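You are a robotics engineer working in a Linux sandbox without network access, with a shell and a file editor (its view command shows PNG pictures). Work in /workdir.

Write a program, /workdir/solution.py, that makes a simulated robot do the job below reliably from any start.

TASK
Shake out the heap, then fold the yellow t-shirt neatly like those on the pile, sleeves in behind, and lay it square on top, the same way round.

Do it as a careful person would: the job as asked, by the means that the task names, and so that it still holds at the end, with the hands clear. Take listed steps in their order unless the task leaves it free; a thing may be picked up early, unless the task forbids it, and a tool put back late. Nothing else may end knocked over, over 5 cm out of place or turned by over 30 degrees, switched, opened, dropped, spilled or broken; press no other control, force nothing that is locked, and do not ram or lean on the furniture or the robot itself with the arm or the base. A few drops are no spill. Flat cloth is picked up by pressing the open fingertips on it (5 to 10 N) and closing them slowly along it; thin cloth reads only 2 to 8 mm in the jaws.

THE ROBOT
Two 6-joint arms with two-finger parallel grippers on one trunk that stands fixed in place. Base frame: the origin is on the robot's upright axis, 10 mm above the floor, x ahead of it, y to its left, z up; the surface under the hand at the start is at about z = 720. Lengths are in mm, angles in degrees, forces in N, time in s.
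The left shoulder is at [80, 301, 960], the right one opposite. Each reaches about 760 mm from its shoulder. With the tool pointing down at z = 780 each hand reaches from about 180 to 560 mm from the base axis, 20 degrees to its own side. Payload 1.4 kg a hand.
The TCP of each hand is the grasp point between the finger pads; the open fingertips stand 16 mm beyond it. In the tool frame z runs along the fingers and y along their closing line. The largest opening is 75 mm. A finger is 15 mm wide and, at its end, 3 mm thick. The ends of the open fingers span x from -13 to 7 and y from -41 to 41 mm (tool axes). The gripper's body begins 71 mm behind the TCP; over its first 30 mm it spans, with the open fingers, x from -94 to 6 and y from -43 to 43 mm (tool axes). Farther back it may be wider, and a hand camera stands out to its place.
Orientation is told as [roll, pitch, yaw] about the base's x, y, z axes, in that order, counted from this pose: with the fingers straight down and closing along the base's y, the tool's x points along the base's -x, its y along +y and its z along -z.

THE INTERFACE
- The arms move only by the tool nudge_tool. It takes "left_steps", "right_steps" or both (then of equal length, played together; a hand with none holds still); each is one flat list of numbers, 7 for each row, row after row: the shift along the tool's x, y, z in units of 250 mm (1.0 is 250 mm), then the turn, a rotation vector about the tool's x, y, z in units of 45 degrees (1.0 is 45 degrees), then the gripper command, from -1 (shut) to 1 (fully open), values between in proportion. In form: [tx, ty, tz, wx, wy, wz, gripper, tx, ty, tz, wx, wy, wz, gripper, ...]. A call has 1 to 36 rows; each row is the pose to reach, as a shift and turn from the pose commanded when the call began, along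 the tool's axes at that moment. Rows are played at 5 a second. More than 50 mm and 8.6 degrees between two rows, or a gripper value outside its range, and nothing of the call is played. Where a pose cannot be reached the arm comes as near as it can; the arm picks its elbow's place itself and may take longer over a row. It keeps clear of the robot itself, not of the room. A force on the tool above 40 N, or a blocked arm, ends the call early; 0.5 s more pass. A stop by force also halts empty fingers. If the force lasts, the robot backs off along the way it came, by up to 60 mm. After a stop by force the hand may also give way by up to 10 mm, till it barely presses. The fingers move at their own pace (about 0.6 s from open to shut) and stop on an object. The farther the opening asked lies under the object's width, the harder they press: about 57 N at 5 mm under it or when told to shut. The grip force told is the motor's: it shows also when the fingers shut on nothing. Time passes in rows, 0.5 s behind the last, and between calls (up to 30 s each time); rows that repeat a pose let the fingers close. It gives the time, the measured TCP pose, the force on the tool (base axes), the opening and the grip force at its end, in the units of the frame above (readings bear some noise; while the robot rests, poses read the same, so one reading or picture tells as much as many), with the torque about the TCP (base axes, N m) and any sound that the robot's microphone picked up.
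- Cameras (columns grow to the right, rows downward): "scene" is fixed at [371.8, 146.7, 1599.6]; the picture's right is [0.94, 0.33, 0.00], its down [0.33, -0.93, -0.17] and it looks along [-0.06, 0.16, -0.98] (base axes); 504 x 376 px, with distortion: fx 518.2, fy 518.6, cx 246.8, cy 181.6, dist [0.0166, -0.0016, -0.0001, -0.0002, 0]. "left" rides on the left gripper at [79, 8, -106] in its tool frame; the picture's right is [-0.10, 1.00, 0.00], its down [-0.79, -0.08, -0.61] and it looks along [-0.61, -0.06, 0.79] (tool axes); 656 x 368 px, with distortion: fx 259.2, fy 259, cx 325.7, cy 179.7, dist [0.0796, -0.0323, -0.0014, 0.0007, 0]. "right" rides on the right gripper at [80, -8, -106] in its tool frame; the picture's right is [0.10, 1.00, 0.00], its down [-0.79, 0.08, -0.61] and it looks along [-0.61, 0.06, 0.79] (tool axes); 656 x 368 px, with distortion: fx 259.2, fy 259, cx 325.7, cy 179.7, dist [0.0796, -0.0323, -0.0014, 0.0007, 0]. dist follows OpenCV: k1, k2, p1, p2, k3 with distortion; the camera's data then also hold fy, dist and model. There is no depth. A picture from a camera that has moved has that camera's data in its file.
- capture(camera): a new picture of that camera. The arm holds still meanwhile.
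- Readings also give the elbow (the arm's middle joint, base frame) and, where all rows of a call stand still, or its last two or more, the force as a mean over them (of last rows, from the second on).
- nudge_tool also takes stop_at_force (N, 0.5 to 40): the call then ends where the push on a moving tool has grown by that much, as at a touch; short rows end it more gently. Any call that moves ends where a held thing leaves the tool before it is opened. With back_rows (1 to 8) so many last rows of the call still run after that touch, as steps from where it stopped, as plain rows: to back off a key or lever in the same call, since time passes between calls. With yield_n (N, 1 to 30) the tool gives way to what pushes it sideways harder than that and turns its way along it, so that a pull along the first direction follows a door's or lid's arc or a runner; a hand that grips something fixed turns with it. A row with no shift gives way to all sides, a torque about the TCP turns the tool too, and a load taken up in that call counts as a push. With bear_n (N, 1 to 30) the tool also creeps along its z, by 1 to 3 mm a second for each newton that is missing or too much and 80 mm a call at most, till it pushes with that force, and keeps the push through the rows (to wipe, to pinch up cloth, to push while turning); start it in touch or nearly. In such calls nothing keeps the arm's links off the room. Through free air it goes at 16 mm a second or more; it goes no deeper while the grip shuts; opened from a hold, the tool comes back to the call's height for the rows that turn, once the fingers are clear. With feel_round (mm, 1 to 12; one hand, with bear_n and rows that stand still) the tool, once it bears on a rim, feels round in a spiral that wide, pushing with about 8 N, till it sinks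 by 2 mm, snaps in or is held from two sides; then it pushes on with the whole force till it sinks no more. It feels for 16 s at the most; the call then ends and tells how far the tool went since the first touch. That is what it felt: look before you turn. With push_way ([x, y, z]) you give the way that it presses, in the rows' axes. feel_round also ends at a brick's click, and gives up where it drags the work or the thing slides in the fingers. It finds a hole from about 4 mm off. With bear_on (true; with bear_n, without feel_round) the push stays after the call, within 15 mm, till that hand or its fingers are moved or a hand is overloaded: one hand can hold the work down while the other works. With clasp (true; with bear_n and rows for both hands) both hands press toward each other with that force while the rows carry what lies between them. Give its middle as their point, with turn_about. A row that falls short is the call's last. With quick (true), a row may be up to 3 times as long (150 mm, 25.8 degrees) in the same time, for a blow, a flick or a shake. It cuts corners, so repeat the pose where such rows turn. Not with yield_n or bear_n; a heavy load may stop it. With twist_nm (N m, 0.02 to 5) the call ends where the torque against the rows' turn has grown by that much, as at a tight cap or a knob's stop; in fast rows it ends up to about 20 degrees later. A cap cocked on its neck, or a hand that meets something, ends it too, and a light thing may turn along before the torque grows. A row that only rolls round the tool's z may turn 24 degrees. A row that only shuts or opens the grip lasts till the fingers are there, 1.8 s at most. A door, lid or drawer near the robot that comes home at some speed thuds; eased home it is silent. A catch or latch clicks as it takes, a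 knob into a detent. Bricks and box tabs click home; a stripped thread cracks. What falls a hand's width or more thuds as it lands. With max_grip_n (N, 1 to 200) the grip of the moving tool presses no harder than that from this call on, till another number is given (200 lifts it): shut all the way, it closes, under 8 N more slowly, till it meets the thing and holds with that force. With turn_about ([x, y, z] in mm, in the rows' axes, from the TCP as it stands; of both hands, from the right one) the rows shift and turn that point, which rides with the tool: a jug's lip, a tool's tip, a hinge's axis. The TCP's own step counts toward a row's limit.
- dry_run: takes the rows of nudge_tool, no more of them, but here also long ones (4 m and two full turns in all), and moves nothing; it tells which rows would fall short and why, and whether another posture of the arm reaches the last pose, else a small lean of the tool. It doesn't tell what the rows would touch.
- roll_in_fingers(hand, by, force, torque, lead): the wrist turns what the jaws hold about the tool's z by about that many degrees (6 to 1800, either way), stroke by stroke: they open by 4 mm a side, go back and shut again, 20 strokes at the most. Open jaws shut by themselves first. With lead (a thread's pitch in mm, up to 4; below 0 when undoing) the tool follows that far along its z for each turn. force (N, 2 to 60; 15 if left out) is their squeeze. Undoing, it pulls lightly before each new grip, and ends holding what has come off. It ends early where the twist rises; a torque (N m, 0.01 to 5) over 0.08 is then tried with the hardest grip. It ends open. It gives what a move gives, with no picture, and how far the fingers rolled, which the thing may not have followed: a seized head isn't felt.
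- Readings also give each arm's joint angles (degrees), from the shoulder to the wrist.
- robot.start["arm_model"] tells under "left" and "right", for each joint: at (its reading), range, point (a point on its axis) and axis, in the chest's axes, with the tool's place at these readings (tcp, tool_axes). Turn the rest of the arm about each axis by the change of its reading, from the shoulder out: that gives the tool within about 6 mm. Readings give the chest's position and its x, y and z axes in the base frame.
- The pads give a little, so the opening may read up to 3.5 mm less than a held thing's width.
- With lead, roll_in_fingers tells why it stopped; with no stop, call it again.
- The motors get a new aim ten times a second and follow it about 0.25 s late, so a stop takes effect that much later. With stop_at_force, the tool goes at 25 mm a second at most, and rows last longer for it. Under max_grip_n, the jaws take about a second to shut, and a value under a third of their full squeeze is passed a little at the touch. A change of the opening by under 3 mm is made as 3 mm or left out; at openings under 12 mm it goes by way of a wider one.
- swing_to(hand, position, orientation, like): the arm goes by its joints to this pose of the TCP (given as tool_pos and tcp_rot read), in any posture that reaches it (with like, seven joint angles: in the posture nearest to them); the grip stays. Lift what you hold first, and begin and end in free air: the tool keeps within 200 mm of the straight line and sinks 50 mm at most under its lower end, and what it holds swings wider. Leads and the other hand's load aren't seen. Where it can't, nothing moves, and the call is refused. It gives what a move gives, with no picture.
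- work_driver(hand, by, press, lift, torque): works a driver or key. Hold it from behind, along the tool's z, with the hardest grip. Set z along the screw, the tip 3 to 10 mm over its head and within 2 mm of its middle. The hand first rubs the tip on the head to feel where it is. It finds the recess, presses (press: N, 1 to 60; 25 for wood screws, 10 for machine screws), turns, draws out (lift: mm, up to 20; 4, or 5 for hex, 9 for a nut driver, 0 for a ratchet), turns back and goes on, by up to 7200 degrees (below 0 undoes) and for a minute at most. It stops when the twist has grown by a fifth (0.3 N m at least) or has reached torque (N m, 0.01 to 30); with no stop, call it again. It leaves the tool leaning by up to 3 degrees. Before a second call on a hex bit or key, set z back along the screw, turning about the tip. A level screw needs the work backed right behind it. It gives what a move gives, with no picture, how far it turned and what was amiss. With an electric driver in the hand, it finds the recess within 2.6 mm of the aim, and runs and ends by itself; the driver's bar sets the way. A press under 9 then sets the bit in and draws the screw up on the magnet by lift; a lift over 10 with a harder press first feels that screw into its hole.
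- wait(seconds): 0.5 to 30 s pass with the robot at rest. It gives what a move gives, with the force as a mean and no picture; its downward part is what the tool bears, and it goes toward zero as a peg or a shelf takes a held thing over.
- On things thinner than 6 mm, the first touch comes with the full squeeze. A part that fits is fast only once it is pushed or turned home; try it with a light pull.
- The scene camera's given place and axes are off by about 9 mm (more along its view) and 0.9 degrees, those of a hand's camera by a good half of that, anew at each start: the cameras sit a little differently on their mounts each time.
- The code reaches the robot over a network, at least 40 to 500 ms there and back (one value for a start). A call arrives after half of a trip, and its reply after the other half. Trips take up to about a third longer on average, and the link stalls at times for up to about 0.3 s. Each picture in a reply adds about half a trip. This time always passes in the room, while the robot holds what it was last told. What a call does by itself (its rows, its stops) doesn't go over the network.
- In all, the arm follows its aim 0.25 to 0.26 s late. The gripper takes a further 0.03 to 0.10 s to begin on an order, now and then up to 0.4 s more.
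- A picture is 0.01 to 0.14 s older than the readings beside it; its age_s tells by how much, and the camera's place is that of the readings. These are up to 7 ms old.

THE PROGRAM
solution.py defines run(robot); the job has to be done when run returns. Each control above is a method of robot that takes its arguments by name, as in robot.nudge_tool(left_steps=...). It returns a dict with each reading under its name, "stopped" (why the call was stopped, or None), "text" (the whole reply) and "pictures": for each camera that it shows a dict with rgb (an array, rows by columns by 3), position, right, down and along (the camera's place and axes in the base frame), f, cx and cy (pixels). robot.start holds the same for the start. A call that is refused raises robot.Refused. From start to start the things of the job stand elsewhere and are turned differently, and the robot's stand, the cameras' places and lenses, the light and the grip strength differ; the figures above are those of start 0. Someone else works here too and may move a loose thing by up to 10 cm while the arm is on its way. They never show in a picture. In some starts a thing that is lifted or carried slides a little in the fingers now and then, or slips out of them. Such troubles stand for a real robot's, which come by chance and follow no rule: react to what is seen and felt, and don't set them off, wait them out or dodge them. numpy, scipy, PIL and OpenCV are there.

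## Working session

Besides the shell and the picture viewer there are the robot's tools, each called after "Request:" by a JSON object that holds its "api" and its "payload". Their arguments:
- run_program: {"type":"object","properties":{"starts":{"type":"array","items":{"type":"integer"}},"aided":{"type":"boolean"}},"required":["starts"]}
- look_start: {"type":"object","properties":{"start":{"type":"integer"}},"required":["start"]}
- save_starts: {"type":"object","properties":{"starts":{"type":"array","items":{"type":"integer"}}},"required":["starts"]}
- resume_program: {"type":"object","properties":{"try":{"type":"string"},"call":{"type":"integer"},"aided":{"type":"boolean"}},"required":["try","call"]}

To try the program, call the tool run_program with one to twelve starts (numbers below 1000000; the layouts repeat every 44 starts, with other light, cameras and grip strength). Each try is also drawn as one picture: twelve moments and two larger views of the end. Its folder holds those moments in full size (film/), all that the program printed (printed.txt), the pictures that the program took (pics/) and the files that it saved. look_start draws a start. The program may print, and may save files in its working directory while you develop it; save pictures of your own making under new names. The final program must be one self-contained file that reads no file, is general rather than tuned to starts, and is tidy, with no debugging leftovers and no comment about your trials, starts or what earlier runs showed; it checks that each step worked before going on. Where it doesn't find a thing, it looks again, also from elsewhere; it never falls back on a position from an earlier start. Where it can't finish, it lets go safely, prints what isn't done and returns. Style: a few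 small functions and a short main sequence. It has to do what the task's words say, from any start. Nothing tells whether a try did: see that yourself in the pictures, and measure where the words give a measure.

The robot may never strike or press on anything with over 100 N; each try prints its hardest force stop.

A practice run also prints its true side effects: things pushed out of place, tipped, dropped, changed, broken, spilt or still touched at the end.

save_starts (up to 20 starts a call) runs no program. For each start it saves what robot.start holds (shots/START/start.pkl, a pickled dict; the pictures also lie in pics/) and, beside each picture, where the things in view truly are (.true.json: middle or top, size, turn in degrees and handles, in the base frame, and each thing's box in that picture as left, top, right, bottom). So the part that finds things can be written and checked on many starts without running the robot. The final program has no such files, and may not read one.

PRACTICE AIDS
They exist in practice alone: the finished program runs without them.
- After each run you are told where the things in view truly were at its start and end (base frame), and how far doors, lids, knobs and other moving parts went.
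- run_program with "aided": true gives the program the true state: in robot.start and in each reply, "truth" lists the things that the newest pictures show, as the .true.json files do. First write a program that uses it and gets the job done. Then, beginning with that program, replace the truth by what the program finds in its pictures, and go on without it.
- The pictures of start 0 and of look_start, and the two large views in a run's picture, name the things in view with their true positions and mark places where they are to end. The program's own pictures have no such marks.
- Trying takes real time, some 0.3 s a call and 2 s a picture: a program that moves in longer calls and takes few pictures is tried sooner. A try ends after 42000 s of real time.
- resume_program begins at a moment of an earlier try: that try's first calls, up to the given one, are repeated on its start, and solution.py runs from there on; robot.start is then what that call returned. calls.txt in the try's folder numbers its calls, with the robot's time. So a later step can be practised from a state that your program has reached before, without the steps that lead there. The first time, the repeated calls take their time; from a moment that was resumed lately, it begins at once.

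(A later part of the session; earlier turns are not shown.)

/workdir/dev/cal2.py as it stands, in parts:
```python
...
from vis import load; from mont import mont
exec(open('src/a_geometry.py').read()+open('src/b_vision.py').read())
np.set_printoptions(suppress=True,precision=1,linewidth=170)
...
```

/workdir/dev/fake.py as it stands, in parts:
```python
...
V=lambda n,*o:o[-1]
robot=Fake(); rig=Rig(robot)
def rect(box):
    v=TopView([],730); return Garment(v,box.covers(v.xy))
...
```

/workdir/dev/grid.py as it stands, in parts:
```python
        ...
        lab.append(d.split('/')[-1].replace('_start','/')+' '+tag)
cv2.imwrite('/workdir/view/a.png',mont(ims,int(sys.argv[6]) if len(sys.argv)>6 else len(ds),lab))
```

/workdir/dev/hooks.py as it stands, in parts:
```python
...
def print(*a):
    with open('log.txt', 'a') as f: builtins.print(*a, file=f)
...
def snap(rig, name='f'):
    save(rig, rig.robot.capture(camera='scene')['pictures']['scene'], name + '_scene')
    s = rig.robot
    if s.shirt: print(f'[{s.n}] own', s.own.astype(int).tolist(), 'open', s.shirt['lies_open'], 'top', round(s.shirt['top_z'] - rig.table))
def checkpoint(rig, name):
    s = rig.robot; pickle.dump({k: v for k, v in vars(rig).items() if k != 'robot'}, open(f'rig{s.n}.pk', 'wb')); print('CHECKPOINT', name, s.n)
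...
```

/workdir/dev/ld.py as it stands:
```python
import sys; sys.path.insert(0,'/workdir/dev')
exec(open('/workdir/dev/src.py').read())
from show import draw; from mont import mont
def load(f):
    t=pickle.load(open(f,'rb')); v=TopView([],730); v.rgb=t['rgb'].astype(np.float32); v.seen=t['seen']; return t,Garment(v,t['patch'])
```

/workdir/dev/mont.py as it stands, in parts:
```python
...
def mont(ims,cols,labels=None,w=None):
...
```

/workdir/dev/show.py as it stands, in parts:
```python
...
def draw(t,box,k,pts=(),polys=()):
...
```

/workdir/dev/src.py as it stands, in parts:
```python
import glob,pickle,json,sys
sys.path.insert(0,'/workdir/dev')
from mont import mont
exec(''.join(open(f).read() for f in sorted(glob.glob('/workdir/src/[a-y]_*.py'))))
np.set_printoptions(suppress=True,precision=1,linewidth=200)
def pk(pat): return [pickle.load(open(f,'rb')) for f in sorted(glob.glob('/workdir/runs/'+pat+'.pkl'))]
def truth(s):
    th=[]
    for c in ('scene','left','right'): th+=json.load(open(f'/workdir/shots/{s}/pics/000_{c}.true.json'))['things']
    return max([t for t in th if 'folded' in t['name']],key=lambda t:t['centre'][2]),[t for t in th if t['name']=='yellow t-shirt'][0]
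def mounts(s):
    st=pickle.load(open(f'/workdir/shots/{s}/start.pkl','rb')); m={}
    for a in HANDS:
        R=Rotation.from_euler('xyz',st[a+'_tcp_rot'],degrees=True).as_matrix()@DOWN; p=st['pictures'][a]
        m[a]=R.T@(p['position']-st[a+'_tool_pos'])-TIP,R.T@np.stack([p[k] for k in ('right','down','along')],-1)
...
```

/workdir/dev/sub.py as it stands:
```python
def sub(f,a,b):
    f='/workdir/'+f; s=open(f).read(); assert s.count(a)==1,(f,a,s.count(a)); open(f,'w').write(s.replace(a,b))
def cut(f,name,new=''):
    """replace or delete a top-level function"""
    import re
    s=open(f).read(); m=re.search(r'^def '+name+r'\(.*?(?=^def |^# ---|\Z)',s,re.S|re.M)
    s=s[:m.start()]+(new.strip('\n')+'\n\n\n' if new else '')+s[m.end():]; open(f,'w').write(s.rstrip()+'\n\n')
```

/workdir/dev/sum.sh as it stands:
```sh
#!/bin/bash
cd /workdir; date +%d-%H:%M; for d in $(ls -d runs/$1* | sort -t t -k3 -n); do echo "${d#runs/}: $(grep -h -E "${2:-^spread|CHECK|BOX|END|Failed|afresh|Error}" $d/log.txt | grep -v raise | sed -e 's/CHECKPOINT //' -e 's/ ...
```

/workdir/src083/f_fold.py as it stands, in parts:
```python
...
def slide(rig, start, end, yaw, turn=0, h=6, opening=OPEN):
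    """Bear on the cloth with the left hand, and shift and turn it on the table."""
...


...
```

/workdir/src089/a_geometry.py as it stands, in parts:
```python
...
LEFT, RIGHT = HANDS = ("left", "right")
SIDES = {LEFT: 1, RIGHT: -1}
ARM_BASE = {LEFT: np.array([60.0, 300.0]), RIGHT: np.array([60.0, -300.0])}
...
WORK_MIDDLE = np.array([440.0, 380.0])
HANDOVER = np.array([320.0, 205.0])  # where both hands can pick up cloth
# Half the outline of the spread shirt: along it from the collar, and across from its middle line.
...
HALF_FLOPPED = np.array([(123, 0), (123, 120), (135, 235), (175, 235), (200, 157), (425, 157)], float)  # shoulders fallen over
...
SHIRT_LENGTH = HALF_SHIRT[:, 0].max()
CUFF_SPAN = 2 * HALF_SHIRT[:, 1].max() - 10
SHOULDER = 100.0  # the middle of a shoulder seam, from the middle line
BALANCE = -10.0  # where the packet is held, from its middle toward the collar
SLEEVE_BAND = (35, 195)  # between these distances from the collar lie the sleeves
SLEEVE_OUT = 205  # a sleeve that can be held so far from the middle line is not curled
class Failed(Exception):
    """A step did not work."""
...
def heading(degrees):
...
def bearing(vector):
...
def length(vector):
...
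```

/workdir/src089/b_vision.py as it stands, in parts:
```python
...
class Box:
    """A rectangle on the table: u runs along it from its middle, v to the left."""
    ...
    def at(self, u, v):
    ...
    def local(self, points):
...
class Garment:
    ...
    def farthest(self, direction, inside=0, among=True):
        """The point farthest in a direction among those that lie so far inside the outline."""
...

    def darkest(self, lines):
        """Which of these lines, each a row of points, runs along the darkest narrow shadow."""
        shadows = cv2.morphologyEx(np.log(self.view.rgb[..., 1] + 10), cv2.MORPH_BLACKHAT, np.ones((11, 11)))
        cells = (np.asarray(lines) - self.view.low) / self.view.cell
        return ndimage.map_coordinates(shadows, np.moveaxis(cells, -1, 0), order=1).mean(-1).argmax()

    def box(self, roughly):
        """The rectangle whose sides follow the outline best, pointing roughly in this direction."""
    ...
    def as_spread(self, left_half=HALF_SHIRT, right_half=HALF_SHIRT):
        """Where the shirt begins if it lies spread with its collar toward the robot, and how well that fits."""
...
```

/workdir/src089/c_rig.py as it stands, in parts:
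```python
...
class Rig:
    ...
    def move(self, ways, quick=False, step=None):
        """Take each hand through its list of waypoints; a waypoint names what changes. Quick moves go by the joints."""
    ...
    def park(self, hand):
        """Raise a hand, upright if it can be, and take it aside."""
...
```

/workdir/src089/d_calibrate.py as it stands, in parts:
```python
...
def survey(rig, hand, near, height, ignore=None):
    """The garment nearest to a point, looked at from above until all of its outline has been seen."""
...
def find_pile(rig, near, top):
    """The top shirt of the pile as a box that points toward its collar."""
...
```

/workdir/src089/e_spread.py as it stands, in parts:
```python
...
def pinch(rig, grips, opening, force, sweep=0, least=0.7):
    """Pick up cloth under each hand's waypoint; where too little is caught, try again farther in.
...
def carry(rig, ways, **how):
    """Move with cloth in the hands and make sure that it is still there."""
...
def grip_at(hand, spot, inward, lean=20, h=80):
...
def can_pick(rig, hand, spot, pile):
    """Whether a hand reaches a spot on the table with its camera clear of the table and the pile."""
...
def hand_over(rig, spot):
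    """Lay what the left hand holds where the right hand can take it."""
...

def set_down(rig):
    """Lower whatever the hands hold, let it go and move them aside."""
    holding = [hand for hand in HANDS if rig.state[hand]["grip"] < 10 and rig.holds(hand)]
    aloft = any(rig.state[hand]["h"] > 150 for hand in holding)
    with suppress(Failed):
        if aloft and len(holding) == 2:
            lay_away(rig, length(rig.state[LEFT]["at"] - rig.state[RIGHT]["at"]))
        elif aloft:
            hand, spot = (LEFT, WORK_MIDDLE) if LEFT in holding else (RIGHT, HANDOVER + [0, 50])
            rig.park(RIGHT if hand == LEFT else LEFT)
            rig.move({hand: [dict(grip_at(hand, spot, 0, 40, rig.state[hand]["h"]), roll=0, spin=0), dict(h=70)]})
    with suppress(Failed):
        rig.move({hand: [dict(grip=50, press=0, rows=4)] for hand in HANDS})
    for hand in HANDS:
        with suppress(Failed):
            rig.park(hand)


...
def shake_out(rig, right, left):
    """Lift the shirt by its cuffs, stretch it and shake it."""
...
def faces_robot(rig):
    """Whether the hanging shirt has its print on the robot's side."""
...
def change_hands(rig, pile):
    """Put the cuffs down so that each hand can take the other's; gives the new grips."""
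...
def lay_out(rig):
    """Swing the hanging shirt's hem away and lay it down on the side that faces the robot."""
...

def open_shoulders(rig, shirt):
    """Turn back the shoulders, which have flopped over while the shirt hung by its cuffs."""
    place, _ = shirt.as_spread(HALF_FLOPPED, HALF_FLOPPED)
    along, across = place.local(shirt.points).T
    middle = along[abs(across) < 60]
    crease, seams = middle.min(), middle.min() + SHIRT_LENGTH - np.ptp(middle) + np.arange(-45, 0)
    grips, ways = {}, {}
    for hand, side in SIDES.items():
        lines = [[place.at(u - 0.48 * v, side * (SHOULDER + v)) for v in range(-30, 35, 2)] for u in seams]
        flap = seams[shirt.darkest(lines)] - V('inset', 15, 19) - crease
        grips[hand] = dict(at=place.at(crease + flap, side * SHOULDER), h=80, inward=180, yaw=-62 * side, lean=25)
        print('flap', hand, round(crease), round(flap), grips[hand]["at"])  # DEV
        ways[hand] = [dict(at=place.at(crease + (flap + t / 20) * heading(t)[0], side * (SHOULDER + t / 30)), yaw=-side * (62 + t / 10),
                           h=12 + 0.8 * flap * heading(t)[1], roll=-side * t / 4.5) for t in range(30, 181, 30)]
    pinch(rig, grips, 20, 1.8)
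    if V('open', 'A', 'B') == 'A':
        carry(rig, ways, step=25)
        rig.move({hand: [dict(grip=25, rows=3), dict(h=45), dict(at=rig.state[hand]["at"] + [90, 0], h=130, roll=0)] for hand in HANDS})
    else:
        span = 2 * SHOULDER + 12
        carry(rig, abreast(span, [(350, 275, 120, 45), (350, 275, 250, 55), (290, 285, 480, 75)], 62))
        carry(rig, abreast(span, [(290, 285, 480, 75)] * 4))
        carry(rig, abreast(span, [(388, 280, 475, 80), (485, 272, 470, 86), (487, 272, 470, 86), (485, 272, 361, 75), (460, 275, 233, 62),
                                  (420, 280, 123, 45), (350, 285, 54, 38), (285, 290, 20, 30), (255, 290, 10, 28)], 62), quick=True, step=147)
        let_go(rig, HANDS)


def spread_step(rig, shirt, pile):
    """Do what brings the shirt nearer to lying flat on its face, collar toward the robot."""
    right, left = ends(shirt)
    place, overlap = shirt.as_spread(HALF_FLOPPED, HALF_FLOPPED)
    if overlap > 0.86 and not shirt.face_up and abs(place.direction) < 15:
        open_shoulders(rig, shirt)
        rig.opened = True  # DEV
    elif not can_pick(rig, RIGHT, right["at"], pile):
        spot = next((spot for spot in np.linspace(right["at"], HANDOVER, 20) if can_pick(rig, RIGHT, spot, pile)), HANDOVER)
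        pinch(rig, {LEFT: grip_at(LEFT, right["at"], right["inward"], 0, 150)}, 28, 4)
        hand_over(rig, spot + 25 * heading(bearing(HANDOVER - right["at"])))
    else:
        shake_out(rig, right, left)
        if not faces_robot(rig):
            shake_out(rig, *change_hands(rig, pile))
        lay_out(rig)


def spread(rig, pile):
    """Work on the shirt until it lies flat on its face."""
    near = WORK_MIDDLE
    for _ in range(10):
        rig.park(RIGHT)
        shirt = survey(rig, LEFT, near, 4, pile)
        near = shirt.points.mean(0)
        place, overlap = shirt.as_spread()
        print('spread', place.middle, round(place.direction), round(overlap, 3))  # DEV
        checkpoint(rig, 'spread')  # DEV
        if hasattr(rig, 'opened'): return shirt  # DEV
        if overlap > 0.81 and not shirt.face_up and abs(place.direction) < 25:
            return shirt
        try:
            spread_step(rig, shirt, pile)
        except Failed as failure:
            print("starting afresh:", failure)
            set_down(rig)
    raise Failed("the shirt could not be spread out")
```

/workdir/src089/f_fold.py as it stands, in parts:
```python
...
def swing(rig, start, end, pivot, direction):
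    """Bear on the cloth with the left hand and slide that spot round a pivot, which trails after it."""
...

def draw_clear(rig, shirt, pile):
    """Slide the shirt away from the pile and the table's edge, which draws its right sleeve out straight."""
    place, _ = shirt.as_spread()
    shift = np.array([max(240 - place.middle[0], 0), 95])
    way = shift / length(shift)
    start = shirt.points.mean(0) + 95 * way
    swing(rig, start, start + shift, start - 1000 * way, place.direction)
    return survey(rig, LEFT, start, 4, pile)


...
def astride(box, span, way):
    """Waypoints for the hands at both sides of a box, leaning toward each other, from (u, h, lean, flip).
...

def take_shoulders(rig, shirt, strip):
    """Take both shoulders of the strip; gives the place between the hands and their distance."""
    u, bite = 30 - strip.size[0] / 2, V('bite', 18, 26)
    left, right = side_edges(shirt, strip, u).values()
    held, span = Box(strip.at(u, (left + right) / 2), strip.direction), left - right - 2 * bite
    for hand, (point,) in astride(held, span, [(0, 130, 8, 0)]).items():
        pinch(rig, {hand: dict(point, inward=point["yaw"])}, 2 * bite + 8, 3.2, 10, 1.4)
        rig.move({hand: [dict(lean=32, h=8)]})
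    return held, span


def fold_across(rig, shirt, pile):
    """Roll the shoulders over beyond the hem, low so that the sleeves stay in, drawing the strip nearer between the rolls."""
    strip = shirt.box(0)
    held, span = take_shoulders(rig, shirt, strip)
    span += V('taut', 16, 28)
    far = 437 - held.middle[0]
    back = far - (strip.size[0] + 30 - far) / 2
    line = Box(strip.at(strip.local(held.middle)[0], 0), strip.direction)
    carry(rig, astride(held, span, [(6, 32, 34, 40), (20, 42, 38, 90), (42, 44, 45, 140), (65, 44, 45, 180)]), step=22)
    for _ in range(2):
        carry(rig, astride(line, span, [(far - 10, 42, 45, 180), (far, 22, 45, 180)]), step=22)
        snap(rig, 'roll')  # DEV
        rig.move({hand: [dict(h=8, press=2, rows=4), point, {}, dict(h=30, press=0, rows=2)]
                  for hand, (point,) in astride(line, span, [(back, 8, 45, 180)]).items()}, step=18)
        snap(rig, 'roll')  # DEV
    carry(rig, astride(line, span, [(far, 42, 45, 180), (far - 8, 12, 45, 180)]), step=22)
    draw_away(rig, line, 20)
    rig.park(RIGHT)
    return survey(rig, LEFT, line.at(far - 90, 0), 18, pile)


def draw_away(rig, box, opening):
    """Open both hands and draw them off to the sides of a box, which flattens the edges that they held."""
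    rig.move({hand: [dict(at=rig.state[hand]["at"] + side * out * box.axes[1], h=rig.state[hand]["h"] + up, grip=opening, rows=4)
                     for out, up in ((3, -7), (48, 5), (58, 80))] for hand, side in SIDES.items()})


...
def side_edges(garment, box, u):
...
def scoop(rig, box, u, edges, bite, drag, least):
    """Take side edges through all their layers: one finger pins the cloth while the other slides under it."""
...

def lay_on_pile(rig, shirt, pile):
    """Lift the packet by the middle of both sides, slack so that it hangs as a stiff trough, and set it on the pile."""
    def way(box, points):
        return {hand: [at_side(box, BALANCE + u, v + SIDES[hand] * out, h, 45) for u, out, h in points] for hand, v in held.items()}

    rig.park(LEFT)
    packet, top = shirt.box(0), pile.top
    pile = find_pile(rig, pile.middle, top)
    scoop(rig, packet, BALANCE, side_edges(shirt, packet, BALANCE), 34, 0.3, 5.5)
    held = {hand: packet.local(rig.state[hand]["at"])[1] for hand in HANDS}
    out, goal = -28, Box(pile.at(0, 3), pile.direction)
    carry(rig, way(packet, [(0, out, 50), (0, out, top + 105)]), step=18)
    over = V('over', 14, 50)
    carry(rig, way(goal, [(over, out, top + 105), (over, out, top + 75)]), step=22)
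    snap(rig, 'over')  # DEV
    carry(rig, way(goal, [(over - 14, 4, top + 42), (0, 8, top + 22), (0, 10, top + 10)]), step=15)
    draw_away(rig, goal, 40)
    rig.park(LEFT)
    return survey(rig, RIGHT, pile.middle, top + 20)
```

```bash
cd /workdir && cp -r src src089b && python3 - <<'E'
import sys; sys.path.insert(0,'dev')
from sub import *
sub('src/b_vision.py','''    def darkest(self, lines):
        """Which of these lines, each a row of points, runs along the darkest narrow shadow."""
        shadows = cv2.morphologyEx(np.log(self.view.rgb[..., 1] + 10), cv2.MORPH_BLACKHAT, np.ones((11, 11)))
        cells = (np.asarray(lines) - self.view.low) / self.view.cell
        return ndimage.map_coordinates(shadows, np.moveaxis(cells, -1, 0), order=1).mean(-1).argmax()
''','''    def shade(self, points):
        """How deep the narrow shadows of edges and creases are at these points."""
        light = cv2.GaussianBlur(np.log(self.view.rgb[..., 1] + 10), (0, 0), 0.8)
        cells = (np.asarray(points) - self.view.low) / self.view.cell
        return ndimage.map_coordinates(cv2.morphologyEx(light, cv2.MORPH_BLACKHAT, np.ones((11, 11))), np.moveaxis(cells, -1, 0), order=1)
''')
sub('src/a_geometry.py','SHOULDER = 100.0','SHOULDER = 105.0')
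sub('src/a_geometry.py','BALANCE = -10.0  # where the packet is held, from its middle toward the collar\n','')
cut('src/e_spread.py','ends','''
def cuffs(shirt):
    """Grips for the cuffs, which are the far ends of a heap and the side ends of an open shirt: the right hand's comes first."""
    along = 90
    if shirt.area < 55000:
        hull = cv2.convexHull(shirt.outline.astype(np.float32))[:, 0]
        apart = length(hull[:, None] - hull)
        near, far = sorted(hull[list(np.unravel_index(apart.argmax(), apart.shape))], key=lambda p: length(p - ARM_BASE[RIGHT]))
        along = bearing(far - near)
    return [grip_at(hand, shirt.farthest(out, 12, shirt.points[:, 0] > 225), out + 180, h=150)
            for hand, out in ((RIGHT, along + 180), (LEFT, along))]
''')
cut('src/e_spread.py','open_shoulders','''
def open_shoulders(rig, shirt, place):
    """Turn back the shoulders, which have flopped over while the shirt hung by its cuffs."""
    rig.cycle = n = getattr(rig, 'cycle', 0) + 1  # DEV
    along, across = place.local(shirt.points).T
    middle = along[abs(across) < 60]
    crease, seams = middle.min(), middle.min() + SHIRT_LENGTH - np.ptp(middle) + np.arange(-47, -2)
    grips, ways = {}, {}
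    for hand, side in SIDES.items():
        lines = [[place.at(u - 0.48 * v, side * (SHOULDER + v)) for v in range(-35, 30, 2)] for u in seams]
        flap = seams[shirt.shade(lines).mean(1).argmax()] - V(f'inset{n}', 3, 7, 11) - crease
        grips[hand] = dict(at=place.at(crease + flap, side * SHOULDER), h=80, inward=180, yaw=-62 * side, lean=25)
        print('flap', hand, round(crease), round(flap), grips[hand]["at"])  # DEV
        arc = [dict(at=place.at(crease + (flap + t / 20) * heading(t)[0], side * (SHOULDER + t / 30)), yaw=-side * (62 + t / 10),
                    h=12 + 0.8 * flap * heading(t)[1], roll=-side * t / 4.5) for t in range(30, 181, 30)]
        ways[hand] = [dict(point, at=np.maximum(point["at"], (188, 0))) for point in arc]
    pinch(rig, grips, *V(f'pinch{n}', (24, 2.2), (30, 2.2), (24, 3.2)))
    carry(rig, ways, step=25)
    rig.move({hand: [dict(grip=25, rows=3), dict(at=rig.state[hand]["at"] + [14, 0], h=45),
                     dict(at=rig.state[hand]["at"] + [90, 0], h=130, roll=0)] for hand in HANDS})
''')
cut('src/e_spread.py','spread_step','''
def lies_smooth(shirt):
    """Whether the shirt lies open on its face, collar toward the robot, with no crease across it."""
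    place, overlap = shirt.as_spread()
    creases = shirt.shade([[place.at(u, v) for u in range(60, 380, 2)] for v in range(-100, 101, 10)]).max(1)
    print('spread', place.middle.round(), round(place.direction), round(overlap, 2), [round(float(np.median(x)), 2) for x in np.split(creases, 3)])  # DEV
    return overlap > 0.87 and np.percentile(creases, 75) < (0.18 if getattr(shirt, 'strict', 1) else 1) and not shirt.face_up and abs(place.direction) < 25


def spread_step(rig, shirt, pile):
    """Do what brings the shirt nearer to lying flat on its face, collar toward the robot."""
    right, left = cuffs(shirt)
    place, overlap = shirt.as_spread(HALF_FLOPPED, HALF_FLOPPED)
    if overlap > 0.86 and abs(place.direction) < 15:
        off = LAID - place.at(HALF_FLOPPED[0, 0], -SHOULDER)
        print('laid off', off.round(), round(place.direction))  # DEV
        if off[0] > 20 or off @ heading(60) < -20:
            slide(rig, shirt, off, place.direction)
        else:
            open_shoulders(rig, shirt, place)
    elif not can_pick(rig, RIGHT, right["at"], pile):
        spot = next((spot for spot in np.linspace(right["at"], HANDOVER, 20) if can_pick(rig, RIGHT, spot, pile)), HANDOVER)
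        pinch(rig, {LEFT: grip_at(LEFT, right["at"], right["inward"], 0, 150)}, 28, 4)
        hand_over(rig, spot + 25 * heading(bearing(HANDOVER - right["at"])))
    else:
        shake_out(rig, right, left)
        if not faces_robot(rig):
            shake_out(rig, *change_hands(rig, pile))
        lay_out(rig)
''')
cut('src/e_spread.py','spread','''
def spread(rig, pile):
    """Work on the shirt until it lies flat on its face."""
    near = WORK_MIDDLE
    for _ in range(9):
        rig.park(RIGHT)
        shirt = survey(rig, LEFT, near, 4, pile)
        near = shirt.points.mean(0)
        checkpoint(rig, 'spread')  # DEV
        shirt.strict = getattr(rig, 'cycle', 0) < 3  # DEV
        if lies_smooth(shirt):
            return shirt
        if not shirt.strict: break  # DEV
        try:
            spread_step(rig, shirt, pile)
        except Failed as failure:
            print("starting afresh:", failure)
            set_down(rig)
    raise Failed("the shirt could not be spread out")
''')
sub('src/a_geometry.py','HANDOVER = np','LAID = np.array([285.0, 272.0])  # where the laid shirt\'s near edge has to be for both hands to reach its right shoulder\nHANDOVER = np')
# move swing into the cloth handling part
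s=open('src/f_fold.py').read()
import re
m=re.search(r'^def swing\(.*?(?=^def )',s,re.S|re.M); sw=m.group(0); open('src/f_fold.py','w').write(s.replace(sw,''))
sub('src/e_spread.py','def set_down(rig):',sw+'''def slide(rig, shirt, shift, direction):
    """Draw a flat shirt over the table by a spot near its leading side."""
    way = shift / length(shift)
    start = shirt.points.mean(0) + 95 * way
    swing(rig, start, start + shift, start - 1000 * way, direction)


def set_down(rig):''')
cut('src/f_fold.py','draw_clear','''
def draw_clear(rig, shirt, pile):
    """Slide the shirt away from the pile and the table's edge, which draws its right sleeve out straight."""
    place, _ = shirt.as_spread()
    slide(rig, shirt, np.array([max(230 - place.middle[0], 0), 95]), place.direction)
    return survey(rig, LEFT, place.at(280, 95), 4, pile)
''')
cut('src/f_fold.py','take_shoulders','''
def take_shoulders(rig, shirt, strip):
    """Take both shoulders of the strip; gives the distance of the hands at which they hold it taut."""
    u, bite = 32 - strip.size[0] / 2, 26
    left, right = side_edges(shirt, strip, u).values()
    held, span = Box(strip.at(u, (left + right) / 2), strip.direction), left - right - 2 * bite
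    for hand, (point,) in astride(held, span, [(0, 130, 8, 0)]).items():
        pinch(rig, {hand: dict(point, inward=point["yaw"])}, 2 * bite + 8, 3.2, 10, 1.4)
        rig.move({hand: [dict(lean=32, h=8)]})
    return span + 16
''')
cut('src/f_fold.py','fold_across','''
def fold_across(rig, shirt, pile):
    """Roll the shoulders over onto the hem, low so that the sleeves stay in, drawing the strip nearer between the rolls."""
    strip = shirt.box(0)
    span = take_shoulders(rig, shirt, strip)
    line = Box(strip.at(284 - strip.middle[0], 0), strip.direction)
    last = strip.size[0] + V('rest', -15, 0) - 305
    high = V('high', 70, 95)
    carry(rig, astride(line, span, [(-15, 20, 32, 0), (-9, 32, 34, 40), (5, 42, 38, 90), (27, 44, 45, 140), (50, 44, 45, 180)]), step=22)
    for way in ([(135, 42), (145, 22)], [(20, high - 20), (120, high - 20), (140, 40), (145, 22)]):
        carry(rig, astride(line, span, [(u, h, 45, 180) for u, h in way]), step=22)
        snap(rig, 'roll')  # DEV
        rig.move({hand: [dict(h=5, press=V('press', 2.5, 4), rows=4), point, {}, dict(h=30, press=0, rows=2)]
                  for hand, (point,) in astride(line, span, [(0, 5, 45, 180)]).items()}, step=18)
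        snap(rig, 'roll')  # DEV
    carry(rig, astride(line, span, [(u, h, 45, 180) for u, h in ((15, high - 15), (last - 35, high), (last, 45), (last - 5, 12))]), step=22)
    draw_away(rig, line, 20)
    rig.park(RIGHT)
    return survey(rig, LEFT, line.at(last - 60, 0), 18, pile)
''')
cut('src/f_fold.py','at_side','''
def at_side(box, u, v, h, tilt, lean=0, **more):
    """A waypoint at a box's side, the jaws closing across it and their tips tilted toward its middle line."""
    return dict(at=box.at(u, v), h=h, yaw=box.direction, lean=lean, roll=-np.sign(v) * tilt, **more)
''')
cut('src/f_fold.py','lay_on_pile','''
def lay_on_pile(rig, shirt, pile):
    """Hang the packet by its shoulders and hem, and lay it on the pile from the fold on, drawing it out smooth."""
    def way(box, points):
        return {hand: [at_side(box, u, v + SIDES[hand] * taut, h, 40, lean) for u, h, lean in points] for hand, v in held.items()}

    rig.park(LEFT)
    packet, top = shirt.box(0), pile.top
    pile = find_pile(rig, pile.middle, top)
    tips = packet.local(shirt.points)[:, 0].max()
    u, taut = tips - V('from', 55, 68), V('taut', 4, 10)
    hang = u + packet.size[0] / 2
    print('hang', round(hang), 'length', round(tips + packet.size[0] / 2))  # DEV
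    scoop(rig, packet, u, side_edges(shirt, packet, u), 34, 0.3, 5.5)
    held = {hand: packet.local(rig.state[hand]["at"])[1] for hand in HANDS}
    lean = V('pitch', 0, 25)
    carry(rig, way(packet, [(u, 50, 0), (u - 25, 130, lean), (u - 50, top + hang + 45, lean)]), step=22)
    goal = Box(pile.at(-(tips + packet.size[0] / 2) / 2, 3), pile.direction)
    carry(rig, way(goal, [(10, top + hang + 45, lean)]), step=25)
    carry(rig, way(goal, [(10, top + hang + 15, lean)] * 5))
    snap(rig, 'over')  # DEV
    carry(rig, way(goal, [(hang * f, top + 28 + (hang - 35) * g, lean * g) for f, g in ((0.1, 1), (0.4, 0.82), (0.68, 0.58), (0.9, 0.28), (1.06, 0))]
                   + [(hang + 2, top + 12, 0)]), step=15)
    snap(rig, 'over')  # DEV
    draw_away(rig, goal, 40)
    rig.park(LEFT)
    return survey(rig, RIGHT, pile.middle, top + 20)
''')
sub('src/f_fold.py','((3, -7), (48, 5), (58, 80))','((3, -7), (48, 5), (52, 70))')
E
python3 dev/fake.py <<'E'
robot.verbose=0
import traceback
S=survey; 
for P in [(356,-78,-15),(338,-150,-25),(391,-192,13),(322,-106,23),(380,-83,31),(312,-91,-4),(362,49,-26),(303,-72,-17),(425,-104,16),(351,-211,11),(382,-12,16),(420,-210,-28),(303,-200,28),(303,30,28)]:
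    pile=Box(P[:2],P[2],(212,179),42); find_pile=lambda *a:pile; survey=lambda *a:None
    print(P)
    try:
        rig.park(LEFT); rig.park(RIGHT)
        lay_on_pile(rig,rect(Box((322,288),0,(220,190))),pile)
    except Failed as e: print('FAIL',e, traceback.format_exc().split('lay_on_pile')[1][:90])
rig.park(LEFT); rig.park(RIGHT); robot.verbose=1
fold_across(rig,rect(Box((480,288),0,(415,170))),pile)
E
```

```text
(356, -78, -15)
hang 148 length 216
rows 19 gap 137@18 camh 147 camx 177 l [415.  -8. 796.] lean -0..25 r [ 374. -163.  796.] lean -0..25
(338, -150, -25)
hang 148 length 216
rows 19 gap 137@13 camh 147 camx 144 l [409. -91. 796.] lean -0..25 r [ 341. -237.  796.] lean -0..25
(391, -192, 13)
hang 148 length 216
(322, -106, 23)
hang 148 length 216
rows 19 gap 137@16 camh 147 camx 128 l [325. -14. 796.] lean -0..25 r [ 388. -162.  796.] lean -0..25
(380, -83, 31)
hang 148 length 216
rows 19 gap 137@14 camh 147 camx 177 l [371.   8. 796.] lean -0..25 r [ 453. -129.  796.] lean -0..25
(312, -91, -4)
hang 148 length 216
rows 19 gap 137@17 camh 147 camx 156 l [357. -11. 796.] lean -0..25 r [ 346. -171.  796.] lean -0..25
(362, 49, -26)
hang 148 length 216
rows 19 gap 137@18 camh 147 camx 167 l [434. 107. 796.] lean -0..25 r [363. -38. 796.] lean -0..25
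(303, -72, -17)
hang 148 length 216
rows 19 gap 137@18 camh 147 camx 120 l [365.  -4. 796.] lean -0..25 r [ 318. -157.  796.] lean -0..25
(425, -104, 16)
hang 148 length 216
(351, -211, 11)
hang 148 length 216
rows 19 gap 137@17 camh 147 camx 178 l [ 373. -122.  796.] lean -0..25 r [ 404. -279.  796.] lean -0..25
(382, -12, 16)
hang 148 length 216
(420, -210, -28)
hang 148 length 216
(303, -200, 28)
hang 148 length 216
rows 19 gap 109@0 camh 147 camx 103 l [ 299. -108.  796.] lean -1..25 r [ 374. -250.  796.] lean -0..25
rows 12 gap 139@0 camh 149 camx 172 l [274. -62. 879.] lean -4..-0 r [ 397. -296.  880.] lean -0..4
(303, 30, 28)
hang 148 length 216
rows 19 gap 137@17 camh 147 camx 103 l [299. 122. 796.] lean -1..25 r [374. -20. 796.] lean -0..25
rows 12 gap 139@0 camh 149 camx 172 l [274. 168. 879.] lean -4..-0 r [398. -66. 879.] lean -0..-0
rows 6 gap 505@4 camh 170 camx 224 l [303. 358. 795.] lean -0..10
rows 20 gap 524@0 camh 119 camx 222 l [303. 348. 758.] lean -1..-0
rows 4 gap 540@0 camh 111 camx 224 l [303. 354. 752.] lean -0..-0
rows 12 gap 88@10 camh 170 camx 286 r [309. 217. 796.] lean 0..15
rows 20 gap 101@16 camh 99 camx 281 r [309. 227. 758.] lean 0..1
rows 5 gap 103@1 camh 110 camx 286 r [309. 221. 752.] lean 1..1
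rows 33 gap 117@0 camh 91 camx 197 l [337. 365. 789.] lean -39..-0 r [331. 211. 785.] lean -0..39
rows 7 gap 132@0 camh 108 camx 269 l [432. 364. 768.] lean -21..-16 r [426. 211. 763.] lean -0..-0
rows 18 gap 132@17 camh 73 camx 196 l [287. 365. 774.] lean -21..-10 r [281. 211. 771.] lean -2..-0
rows 11 gap 132@0 camh 108 camx 209 l [432. 364. 768.] lean -21..-11 r [426. 211. 763.] lean -0..-0
rows 18 gap 132@17 camh 73 camx 196 l [287. 365. 774.] lean -21..-10 r [281. 211. 771.] lean -2..-0
rows 11 gap 132@0 camh 98 camx 207 l [389. 364. 757.] lean -19..-11 r [383. 211. 753.] lean -0..-0
rows 12 gap 134@0 camh 98 camx 304 l [389. 417. 833.] lean -18..-14 r [383. 159. 830.] lean -0..-0
rows 9 gap 247@0 camh 253 camx 999 r [ 284. -480.  987.] lean -0..19
```

```bash
cd /workdir && python3 - <<'E'
import sys; sys.path.insert(0,'dev')
from sub import *
sub('src/f_fold.py','''    carry(rig, way(goal, [(10, top + hang + 45, lean)]), step=25)
    carry(rig, way(goal, [(10, top + hang + 15, lean)] * 5))
''','''    first = max(10, *[205 - goal.at(0, v)[0] for v in held.values()])
    carry(rig, way(goal, [(first, top + hang + 45, lean)]), step=25)
    carry(rig, way(goal, [(first, top + hang + 15, lean)] * 5))
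''')
sub('src/f_fold.py','[(hang * f, top + 28','[(max(hang * f, first), top + 28')
E
dev/mk2.sh < dev/main.py
```

```text
(no output)
```

Request:
{"api": "run_program", "payload": {"starts": [0,1,2,3,4,5,6,8,11,12,15,17], "aided": true}}

```text
start 0: the program ran to its end; ended at 357 s after 224 calls; force stops 0; side effects: none; picture: runs/090_start0/film.png
truly, at the start (base frame, mm): yellow t-shirt middle [441.0, 305.0, 752.0], its own corners (two of the hem, then the upper outer ends) [[438.0, 384.0, 722.0], [445.0, 312.0, 722.0], [341.0, 258.0, 721.0], [519.0, 358.0, 721.0]], the middle of its top edge [416.0, 222.0, 725.0], 20% lying open; folded yellow t-shirt middle [356.0, -78.0, 752.0], turned -105.0 degrees; folded yellow t-shirt middle [366.0, -79.0, 730.0], turned -108.0 degrees
truly, at the end (base frame, mm): yellow t-shirt middle [294.0, 365.0, 727.0], its own corners (two of the hem, then the upper outer ends) [[461.0, 181.0, 724.0], [499.0, 501.0, 730.0], [263.0, 592.0, 736.0], [234.0, 157.0, 731.0]], the middle of its top edge [280.0, 380.0, 722.0], 70% lying open; folded yellow t-shirt middle [356.0, -78.0, 752.0], turned -105.0 degrees; folded yellow t-shirt middle [366.0, -79.0, 730.0], turned -108.0 degrees
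CRASH

start 1: the program ran to its end; ended at 441 s after 256 calls; force stops 0; side effects: none; picture: runs/090_start1/film.png
truly, at the start (base frame, mm): yellow t-shirt middle [437.0, 291.0, 756.0], its own corners (two of the hem, then the upper outer ends) [[437.0, 370.0, 726.0], [442.0, 298.0, 726.0], [336.0, 248.0, 726.0], [517.0, 341.0, 726.0]], the middle of its top edge [409.0, 209.0, 730.0], 20% lying open; folded yellow t-shirt middle [367.0, -92.0, 756.0], turned -95.0 degrees; folded yellow t-shirt middle [377.0, -91.0, 735.0], turned -97.0 degrees
truly, at the end (base frame, mm): yellow t-shirt middle [321.0, 350.0, 730.0], its own corners (two of the hem, then the upper outer ends) [[481.0, 131.0, 726.0], [573.0, 436.0, 731.0], [287.0, 603.0, 740.0], [241.0, 224.0, 750.0]], the middle of its top edge [224.0, 406.0, 739.0], 83% lying open; folded yellow t-shirt middle [367.0, -92.0, 756.0], turned -95.0 degrees; folded yellow t-shirt middle [377.0, -91.0, 735.0], turned -97.0 degrees
CRASH

start 2: the program ran to its end; ended at 536 s after 289 calls; force stops 0; side effects: none; picture: runs/090_start2/film.png
truly, at the start (base frame, mm): yellow t-shirt middle [433.0, 175.0, 765.0], its own corners (two of the hem, then the upper outer ends) [[429.0, 96.0, 735.0], [428.0, 168.0, 734.0], [536.0, 213.0, 734.0], [351.0, 129.0, 734.0]], the middle of its top edge [465.0, 256.0, 738.0], 20% lying open; folded yellow t-shirt middle [338.0, -150.0, 764.0], turned -115.0 degrees; folded yellow t-shirt middle [348.0, -148.0, 743.0], turned -118.0 degrees
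truly, at the end (base frame, mm): yellow t-shirt middle [329.0, 263.0, 764.0], its own corners (two of the hem, then the upper outer ends) [[300.0, 256.0, 734.0], [247.0, 271.0, 735.0], [336.0, 248.0, 816.0], [435.0, 255.0, 754.0]], the middle of its top edge [270.0, 261.0, 772.0], 18% lying open; folded yellow t-shirt middle [338.0, -150.0, 764.0], turned -115.0 degrees; folded yellow t-shirt middle [348.0, -148.0, 743.0], turned -118.0 degrees
CRASH

start 3: the program ran to its end; ended at 570 s after 353 calls; force stops 0; side effects: gift tee is still touched; picture: runs/090_start3/film.png
truly, at the start (base frame, mm): yellow t-shirt middle [459.0, 178.0, 757.0], its own corners (two of the hem, then the upper outer ends) [[459.0, 257.0, 726.0], [464.0, 184.0, 726.0], [358.0, 134.0, 726.0], [539.0, 227.0, 726.0]], the middle of its top edge [431.0, 95.0, 730.0], 20% lying open; folded yellow t-shirt middle [391.0, -192.0, 756.0], turned -77.0 degrees; folded yellow t-shirt middle [401.0, -181.0, 735.0], turned -80.0 degrees
truly, at the end (base frame, mm): yellow t-shirt middle [285.0, 299.0, 740.0], its own corners (two of the hem, then the upper outer ends) [[359.0, 315.0, 736.0], [346.0, 300.0, 734.0], [271.0, 273.0, 749.0], [269.0, 351.0, 734.0]], the middle of its top edge [405.0, 305.0, 729.0], 29% lying open; folded yellow t-shirt middle [401.0, -181.0, 735.0], turned -80.0 degrees; folded yellow t-shirt middle [391.0, -192.0, 756.0], turned -77.0 degrees
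CRASH

start 4: the program ran to its end; ended at 482 s after 246 calls; force stops 0; side effects: gift tee is still touched; picture: runs/090_start4/film.png
truly, at the start (base frame, mm): yellow t-shirt middle [438.0, 285.0, 759.0], its own corners (two of the hem, then the upper outer ends) [[433.0, 364.0, 729.0], [442.0, 292.0, 729.0], [340.0, 235.0, 728.0], [514.0, 340.0, 728.0]], the middle of its top edge [416.0, 201.0, 732.0], 20% lying open; folded yellow t-shirt middle [342.0, -133.0, 758.0], turned -87.0 degrees; folded yellow t-shirt middle [353.0, -128.0, 737.0], turned -90.0 degrees
truly, at the end (base frame, mm): yellow t-shirt middle [309.0, 311.0, 742.0], its own corners (two of the hem, then the upper outer ends) [[383.0, 325.0, 737.0], [384.0, 307.0, 741.0], [336.0, 316.0, 736.0], [274.0, 356.0, 743.0]], the middle of its top edge [420.0, 311.0, 730.0], 26% lying open; folded yellow t-shirt middle [353.0, -128.0, 737.0], turned -90.0 degrees; folded yellow t-shirt middle [342.0, -133.0, 758.0], turned -87.0 degrees; laundry basket middle [695.0, -36.0, 770.0], turned -91.0 degrees
CRASH

start 5: the program ran to its end; ended at 370 s after 242 calls; force stops 0; side effects: none; picture: runs/090_start5/film.png
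truly, at the start (base frame, mm): yellow t-shirt middle [407.0, 230.0, 769.0], its own corners (two of the hem, then the upper outer ends) [[403.0, 309.0, 739.0], [412.0, 237.0, 739.0], [309.0, 182.0, 739.0], [484.0, 285.0, 739.0]], the middle of its top edge [384.0, 147.0, 743.0], 20% lying open; folded yellow t-shirt middle [347.0, -103.0, 769.0], turned -89.0 degrees; folded yellow t-shirt middle [357.0, -99.0, 748.0], turned -91.0 degrees
truly, at the end (base frame, mm): yellow t-shirt middle [273.0, 333.0, 747.0], its own corners (two of the hem, then the upper outer ends) [[505.0, 379.0, 742.0], [362.0, 140.0, 742.0], [232.0, 131.0, 753.0], [246.0, 571.0, 752.0]], the middle of its top edge [201.0, 341.0, 758.0], 68% lying open; folded yellow t-shirt middle [347.0, -103.0, 769.0], turned -89.0 degrees
CRASH

start 6: the program ran to its end; ended at 320 s after 209 calls; force stops 0; side effects: none; picture: runs/090_start6/film.png
truly, at the start (base frame, mm): yellow t-shirt middle [460.0, 333.0, 769.0], its own corners (two of the hem, then the upper outer ends) [[453.0, 412.0, 739.0], [464.0, 340.0, 739.0], [363.0, 282.0, 738.0], [535.0, 390.0, 738.0]], the middle of its top edge [439.0, 249.0, 742.0], 20% lying open; folded yellow t-shirt middle [385.0, -64.0, 769.0], turned -95.0 degrees; folded yellow t-shirt middle [395.0, -67.0, 747.0], turned -97.0 degrees
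truly, at the end (base frame, mm): yellow t-shirt middle [454.0, 325.0, 746.0], its own corners (two of the hem, then the upper outer ends) [[699.0, 385.0, 744.0], [586.0, 251.0, 748.0], [379.0, 328.0, 756.0], [407.0, 522.0, 743.0]], the middle of its top edge [285.0, 303.0, 739.0], 59% lying open
CRASH

start 8: the program ran to its end; ended at 651 s after 375 calls; force stops 0; side effects: none; picture: runs/090_start8/film.png
truly, at the start (base frame, mm): yellow t-shirt middle [431.0, 269.0, 753.0], its own corners (two of the hem, then the upper outer ends) [[432.0, 349.0, 723.0], [436.0, 276.0, 722.0], [330.0, 226.0, 722.0], [512.0, 319.0, 722.0]], the middle of its top edge [404.0, 187.0, 726.0], 20% lying open; folded yellow t-shirt middle [322.0, -106.0, 752.0], turned -67.0 degrees; folded yellow t-shirt middle [329.0, -102.0, 731.0], turned -69.0 degrees
truly, at the end (base frame, mm): yellow t-shirt middle [361.0, 379.0, 729.0], its own corners (two of the hem, then the upper outer ends) [[447.0, 399.0, 723.0], [291.0, 611.0, 726.0], [557.0, 496.0, 728.0], [241.0, 175.0, 722.0]], the middle of its top edge [456.0, 253.0, 725.0], 59% lying open; folded yellow t-shirt middle [322.0, -106.0, 752.0], turned -67.0 degrees; folded yellow t-shirt middle [329.0, -102.0, 731.0], turned -69.0 degrees
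CRASH

start 11: the program ran to its end; ended at 298 s after 210 calls; force stops 0; side effects: none; picture: runs/090_start11/film.png
truly, at the start (base frame, mm): yellow t-shirt middle [403.0, 302.0, 754.0], its own corners (two of the hem, then the upper outer ends) [[399.0, 381.0, 724.0], [408.0, 309.0, 723.0], [305.0, 252.0, 723.0], [480.0, 357.0, 723.0]], the middle of its top edge [381.0, 218.0, 727.0], 20% lying open; folded yellow t-shirt middle [312.0, -91.0, 753.0], turned -94.0 degrees; folded yellow t-shirt middle [322.0, -92.0, 732.0], turned -97.0 degrees; laundry basket middle [651.0, 4.0, 765.0], turned -94.0 degrees
truly, at the end (base frame, mm): yellow t-shirt middle [472.0, 317.0, 730.0], its own corners (two of the hem, then the upper outer ends) [[719.0, 391.0, 730.0], [605.0, 243.0, 740.0], [409.0, 340.0, 732.0], [435.0, 500.0, 732.0]], the middle of its top edge [290.0, 294.0, 724.0], 60% lying open
CRASH

start 12: the program ran to its end; ended at 447 s after 250 calls; force stops 0; side effects: none; picture: runs/090_start12/film.png
truly, at the start (base frame, mm): yellow t-shirt middle [444.0, 323.0, 752.0], its own corners (two of the hem, then the upper outer ends) [[447.0, 244.0, 722.0], [439.0, 316.0, 722.0], [542.0, 372.0, 722.0], [366.0, 270.0, 722.0]], the middle of its top edge [467.0, 407.0, 725.0], 20% lying open; folded yellow t-shirt middle [362.0, 49.0, 752.0], turned -116.0 degrees; folded yellow t-shirt middle [371.0, 53.0, 730.0], turned -119.0 degrees
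truly, at the end (base frame, mm): yellow t-shirt middle [400.0, 358.0, 729.0], its own corners (two of the hem, then the upper outer ends) [[569.0, 174.0, 722.0], [612.0, 494.0, 728.0], [351.0, 593.0, 724.0], [332.0, 153.0, 771.0]], the middle of its top edge [387.0, 356.0, 726.0], 68% lying open; folded yellow t-shirt middle [371.0, 53.0, 730.0], turned -119.0 degrees; folded yellow t-shirt middle [362.0, 49.0, 752.0], turned -116.0 degrees
CRASH

start 15: the program ran to its end; ended at 308 s after 218 calls; force stops 0; side effects: none; picture: runs/090_start15/film.png
truly, at the start (base frame, mm): yellow t-shirt middle [413.0, 278.0, 755.0], its own corners (two of the hem, then the upper outer ends) [[410.0, 357.0, 725.0], [418.0, 284.0, 725.0], [314.0, 230.0, 724.0], [491.0, 331.0, 724.0]], the middle of its top edge [389.0, 194.0, 728.0], 20% lying open; folded yellow t-shirt middle [303.0, -72.0, 755.0], turned -107.0 degrees; folded yellow t-shirt middle [313.0, -71.0, 733.0], turned -110.0 degrees
truly, at the end (base frame, mm): yellow t-shirt middle [478.0, 315.0, 733.0], its own corners (two of the hem, then the upper outer ends) [[723.0, 387.0, 732.0], [600.0, 245.0, 741.0], [405.0, 335.0, 741.0], [423.0, 515.0, 738.0]], the middle of its top edge [304.0, 292.0, 725.0], 60% lying open
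CRASH

start 17: the program ran to its end; ended at 610 s after 342 calls; force stops 0; side effects: none; picture: runs/090_start17/film.png
truly, at the start (base frame, mm): yellow t-shirt middle [433.0, 193.0, 757.0], its own corners (two of the hem, then the upper outer ends) [[430.0, 272.0, 726.0], [438.0, 199.0, 726.0], [334.0, 146.0, 726.0], [511.0, 245.0, 726.0]], the middle of its top edge [409.0, 109.0, 730.0], 20% lying open; folded yellow t-shirt middle [351.0, -211.0, 756.0], turned -79.0 degrees; folded yellow t-shirt middle [362.0, -199.0, 735.0], turned -82.0 degrees
truly, at the end (base frame, mm): yellow t-shirt middle [369.0, 362.0, 732.0], its own corners (two of the hem, then the upper outer ends) [[464.0, 378.0, 726.0], [296.0, 606.0, 734.0], [554.0, 493.0, 732.0], [259.0, 132.0, 728.0]], the middle of its top edge [466.0, 246.0, 727.0], 57% lying open; folded yellow t-shirt middle [351.0, -211.0, 756.0], turned -79.0 degrees; folded yellow t-shirt middle [362.0, -199.0, 735.0], turned -82.0 degrees
CRASH
```

```bash
cd /workdir && W=60 dev/sum.sh 090 'VAR|BOX|Failed|afresh|again|Error|^END|^spread.* 0\.[7-9]|^laid' | sed -e 's/VAR //g' | cut -c1-640; python3 - <<'E'
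exec(open('dev/ld.py').read())
import glob,re
ims=[];lab=[]
for d in sorted(glob.glob('runs/090*'),key=lambda d:int(d.split('start')[-1])):
    L=open(d+'/log.txt').read()
    for m in re.finditer(r'VAR inset\d (\d+).*?VAR pinch\d \((.*?)\)(.*?)\[(\d+)\] survey',L,re.S):
        g=re.findall(r' g(\d\.\d) ',m.group(3)); t=pickle.load(open(f'{d}/{int(m.group(4)):03d}_spread.top','rb'))
        ims.append(draw(t,[140,620,100,660],2.6)); lab.append(f"{d.split('start')[-1]} i{m.group(1)} {m.group(2).replace(' ','')} n{len(g)} {'/'.join(g[-2:])}")
cv2.imwrite('view/a.png',mont(ims,6,lab))
E
```

```text
04-19:50
090_start0: laid off [12. -5.] -1;inset1 11;pinch1 (30, 2.2);spread [123. 386.] 2 0.92 [0.15, 0.15, 0.26];spread [153. 390.] -5 0.71 [0.22, 0.27, 0.37];laid off [20. -2.] -4;spread [164. 388.] -4 0.72 [0.21, 0.23, 0.33];laid off [10. -1.] -4;inset2 7;pinch2 (24, 2.2);spread [144. 381.] -2 0.94 [0.06, 0.58, 0.11];spread [181. 379.] 1 0.81 [0.23, 0.5, 0.38];laid off [15. -4.] 1;inset3 3;pinch3 (30, 2.2);Failed: the shirt could not be spread out;
090_start1: laid off [ 3. -8.] 0;inset1 11;pinch1 (24, 3.2);spread [178. 390.] 1 0.78 [0.23, 0.23, 0.3];spread [174. 375.] 4 0.77 [0.21, 0.21, 0.23];laid off [-1. -1.] 6;inset2 3;pinch2 (30, 2.2);spread [140. 368.] 5 0.93 [0.2, 0.21, 0.18];spread [190. 386.] 2 0.8 [0.25, 0.24, 0.37];spread [162. 402.] -9 0.73 [0.27, 0.25, 0.32];laid off [17. 10.] -4;inset3 3;pinch3 (24, 2.2);spread [116. 411.] -17 0.83 [0.15, 0.52, 0.23];Failed: the shirt could not be spread out;
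090_start2: spread [162. 401.] -5 0.7 [0.26, 0.27, 0.31];laid off [ 9. -4.] -2;inset1 7;pinch1 (24, 3.2);spread [150. 399.] -3 0.94 [0.24, 0.19, 0.16];spread [169. 418.] -8 0.73 [0.21, 0.18, 0.24];laid off [ 15. -14.] -5;inset2 11;pinch2 (24, 2.2);spread [158. 420.] -8 0.94 [0.05, 0.55, 0.08];starting afresh: stopped in row 4 (right hand): the held thi;spread [ 64. 296.] 21 0.34 [0.18, 0.17, 0.73];starting afresh: the cloth slipped out;starting afresh: the cloth slipped out;starting afresh: the cloth slipped out;starting afresh: the cloth slipped out;Failed: the shirt could not be spread out;
090_start3: spread [124. 218.] -18 0.21 [0.12, 0.4, 0.77];laid off [12. -0.] 0;inset1 7;pinch1 (24, 2.2);spread [129. 378.] 1 0.88 [0.21, 0.09, 0.08];spread [177. 376.] -3 0.73 [0.23, 0.23, 0.35];laid off [3. 7.] -2;inset2 11;pinch2 (24, 3.2);spread [161. 368.] -1 0.93 [0.05, 0.52, 0.11];spread [177. 382.] -2 0.73 [0.23, 0.22, 0.34];laid off [ 2. -6.] -3;inset3 11;pinch3 (30, 2.2);spread [157. 384.] -1 0.93 [0.07, 0.08, 0.07];BOX sides [488. 282.] -6 [405. 172.] (0.48, 40);rest 0;high 95;press 2.5;BOX across [304. 295.] 2 [219. 216.] (0.32, 44);from 68;taut 10;Failed: not all layers were caught;
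090_start4: laid off [16. 3.] -2;inset1 7;pinch1 (24, 3.2);spread [137. 397.] -3 0.92 [0.11, 0.14, 0.09];BOX sides [486. 279.] -9 [400. 183.] (0.47, 42);rest -15;high 70;press 2.5;BOX across [304. 307.] 2 [204. 205.] (0.28, 51);from 55;taut 4;Failed: not all layers were caught;
090_start5: laid off [11. 9.] 2;inset1 3;pinch1 (24, 2.2);spread [179. 442.] -11 0.73 [0.22, 0.21, 0.23];laid off [ 9. -30.] -6;spread [186. 420.] -11 0.72 [0.22, 0.18, 0.22];laid off [ 1. -9.] -7;inset2 3;pinch2 (24, 2.2);spread [160. 415.] -8 0.93 [0.07, 0.71, 0.06];spread [156. 365.] -2 0.7 [0.22, 0.26, 0.26];laid off [ 8. 19.] 0;inset3 11;pinch3 (24, 3.2);Failed: the shirt could not be spread out;
090_start6: laid off [5. 7.] 0;inset1 7;pinch1 (24, 2.2);spread [151. 377.] -1 0.93 [0.1, 0.13, 0.13];Failed: the shirt could not be drawn near;
090_start8: laid off [19. 7.] -2;inset1 7;pinch1 (30, 2.2);Failed: the shirt could not be spread out;
090_start11: laid off [ 13. -14.] -1;inset1 7;pinch1 (24, 3.2);spread [134. 389.] 1 0.92 [0.08, 0.06, 0.06];Failed: the shirt could not be drawn near;
090_start12: laid off [37. 34.] -6;laid off [ 2. 18.] -4;inset1 3;pinch1 (30, 2.2);spread [153. 383.] -6 0.91 [0.16, 0.16, 0.22];spread [198. 394.] 1 0.82 [0.23, 0.22, 0.3];spread [155. 372.] -3 0.73 [0.2, 0.2, 0.34];laid off [19. 20.] -1;inset2 11;pinch2 (24, 3.2);laid off [42. 9.] -6;Failed: the shirt could not be spread out;
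090_start15: laid off [ 6. -1.] 0;inset1 7;pinch1 (24, 2.2);spread [134. 379.] 1 0.92 [0.1, 0.17, 0.17];Failed: the shirt could not be drawn near;
090_start17: spread [ 94. 226.] -16 0.2 [0.04, 0.4, 0.75];laid off [10. 4.] 1;inset1 7;pinch1 (24, 3.2);spread [136. 381.] 0 0.92 [0.15, 0.17, 0.19];spread [160. 355.] 0 0.71 [0.19, 0.2, 0.24];laid off [ 8. 21.] -1;inset2 3;pinch2 (30, 2.2);spread [143. 345.] 0 0.92 [0.05, 0.51, 0.09];spread [172. 453.] -15 0.72 [0.24, 0.35, 0.36];Failed: the shirt could not be spread out;
```

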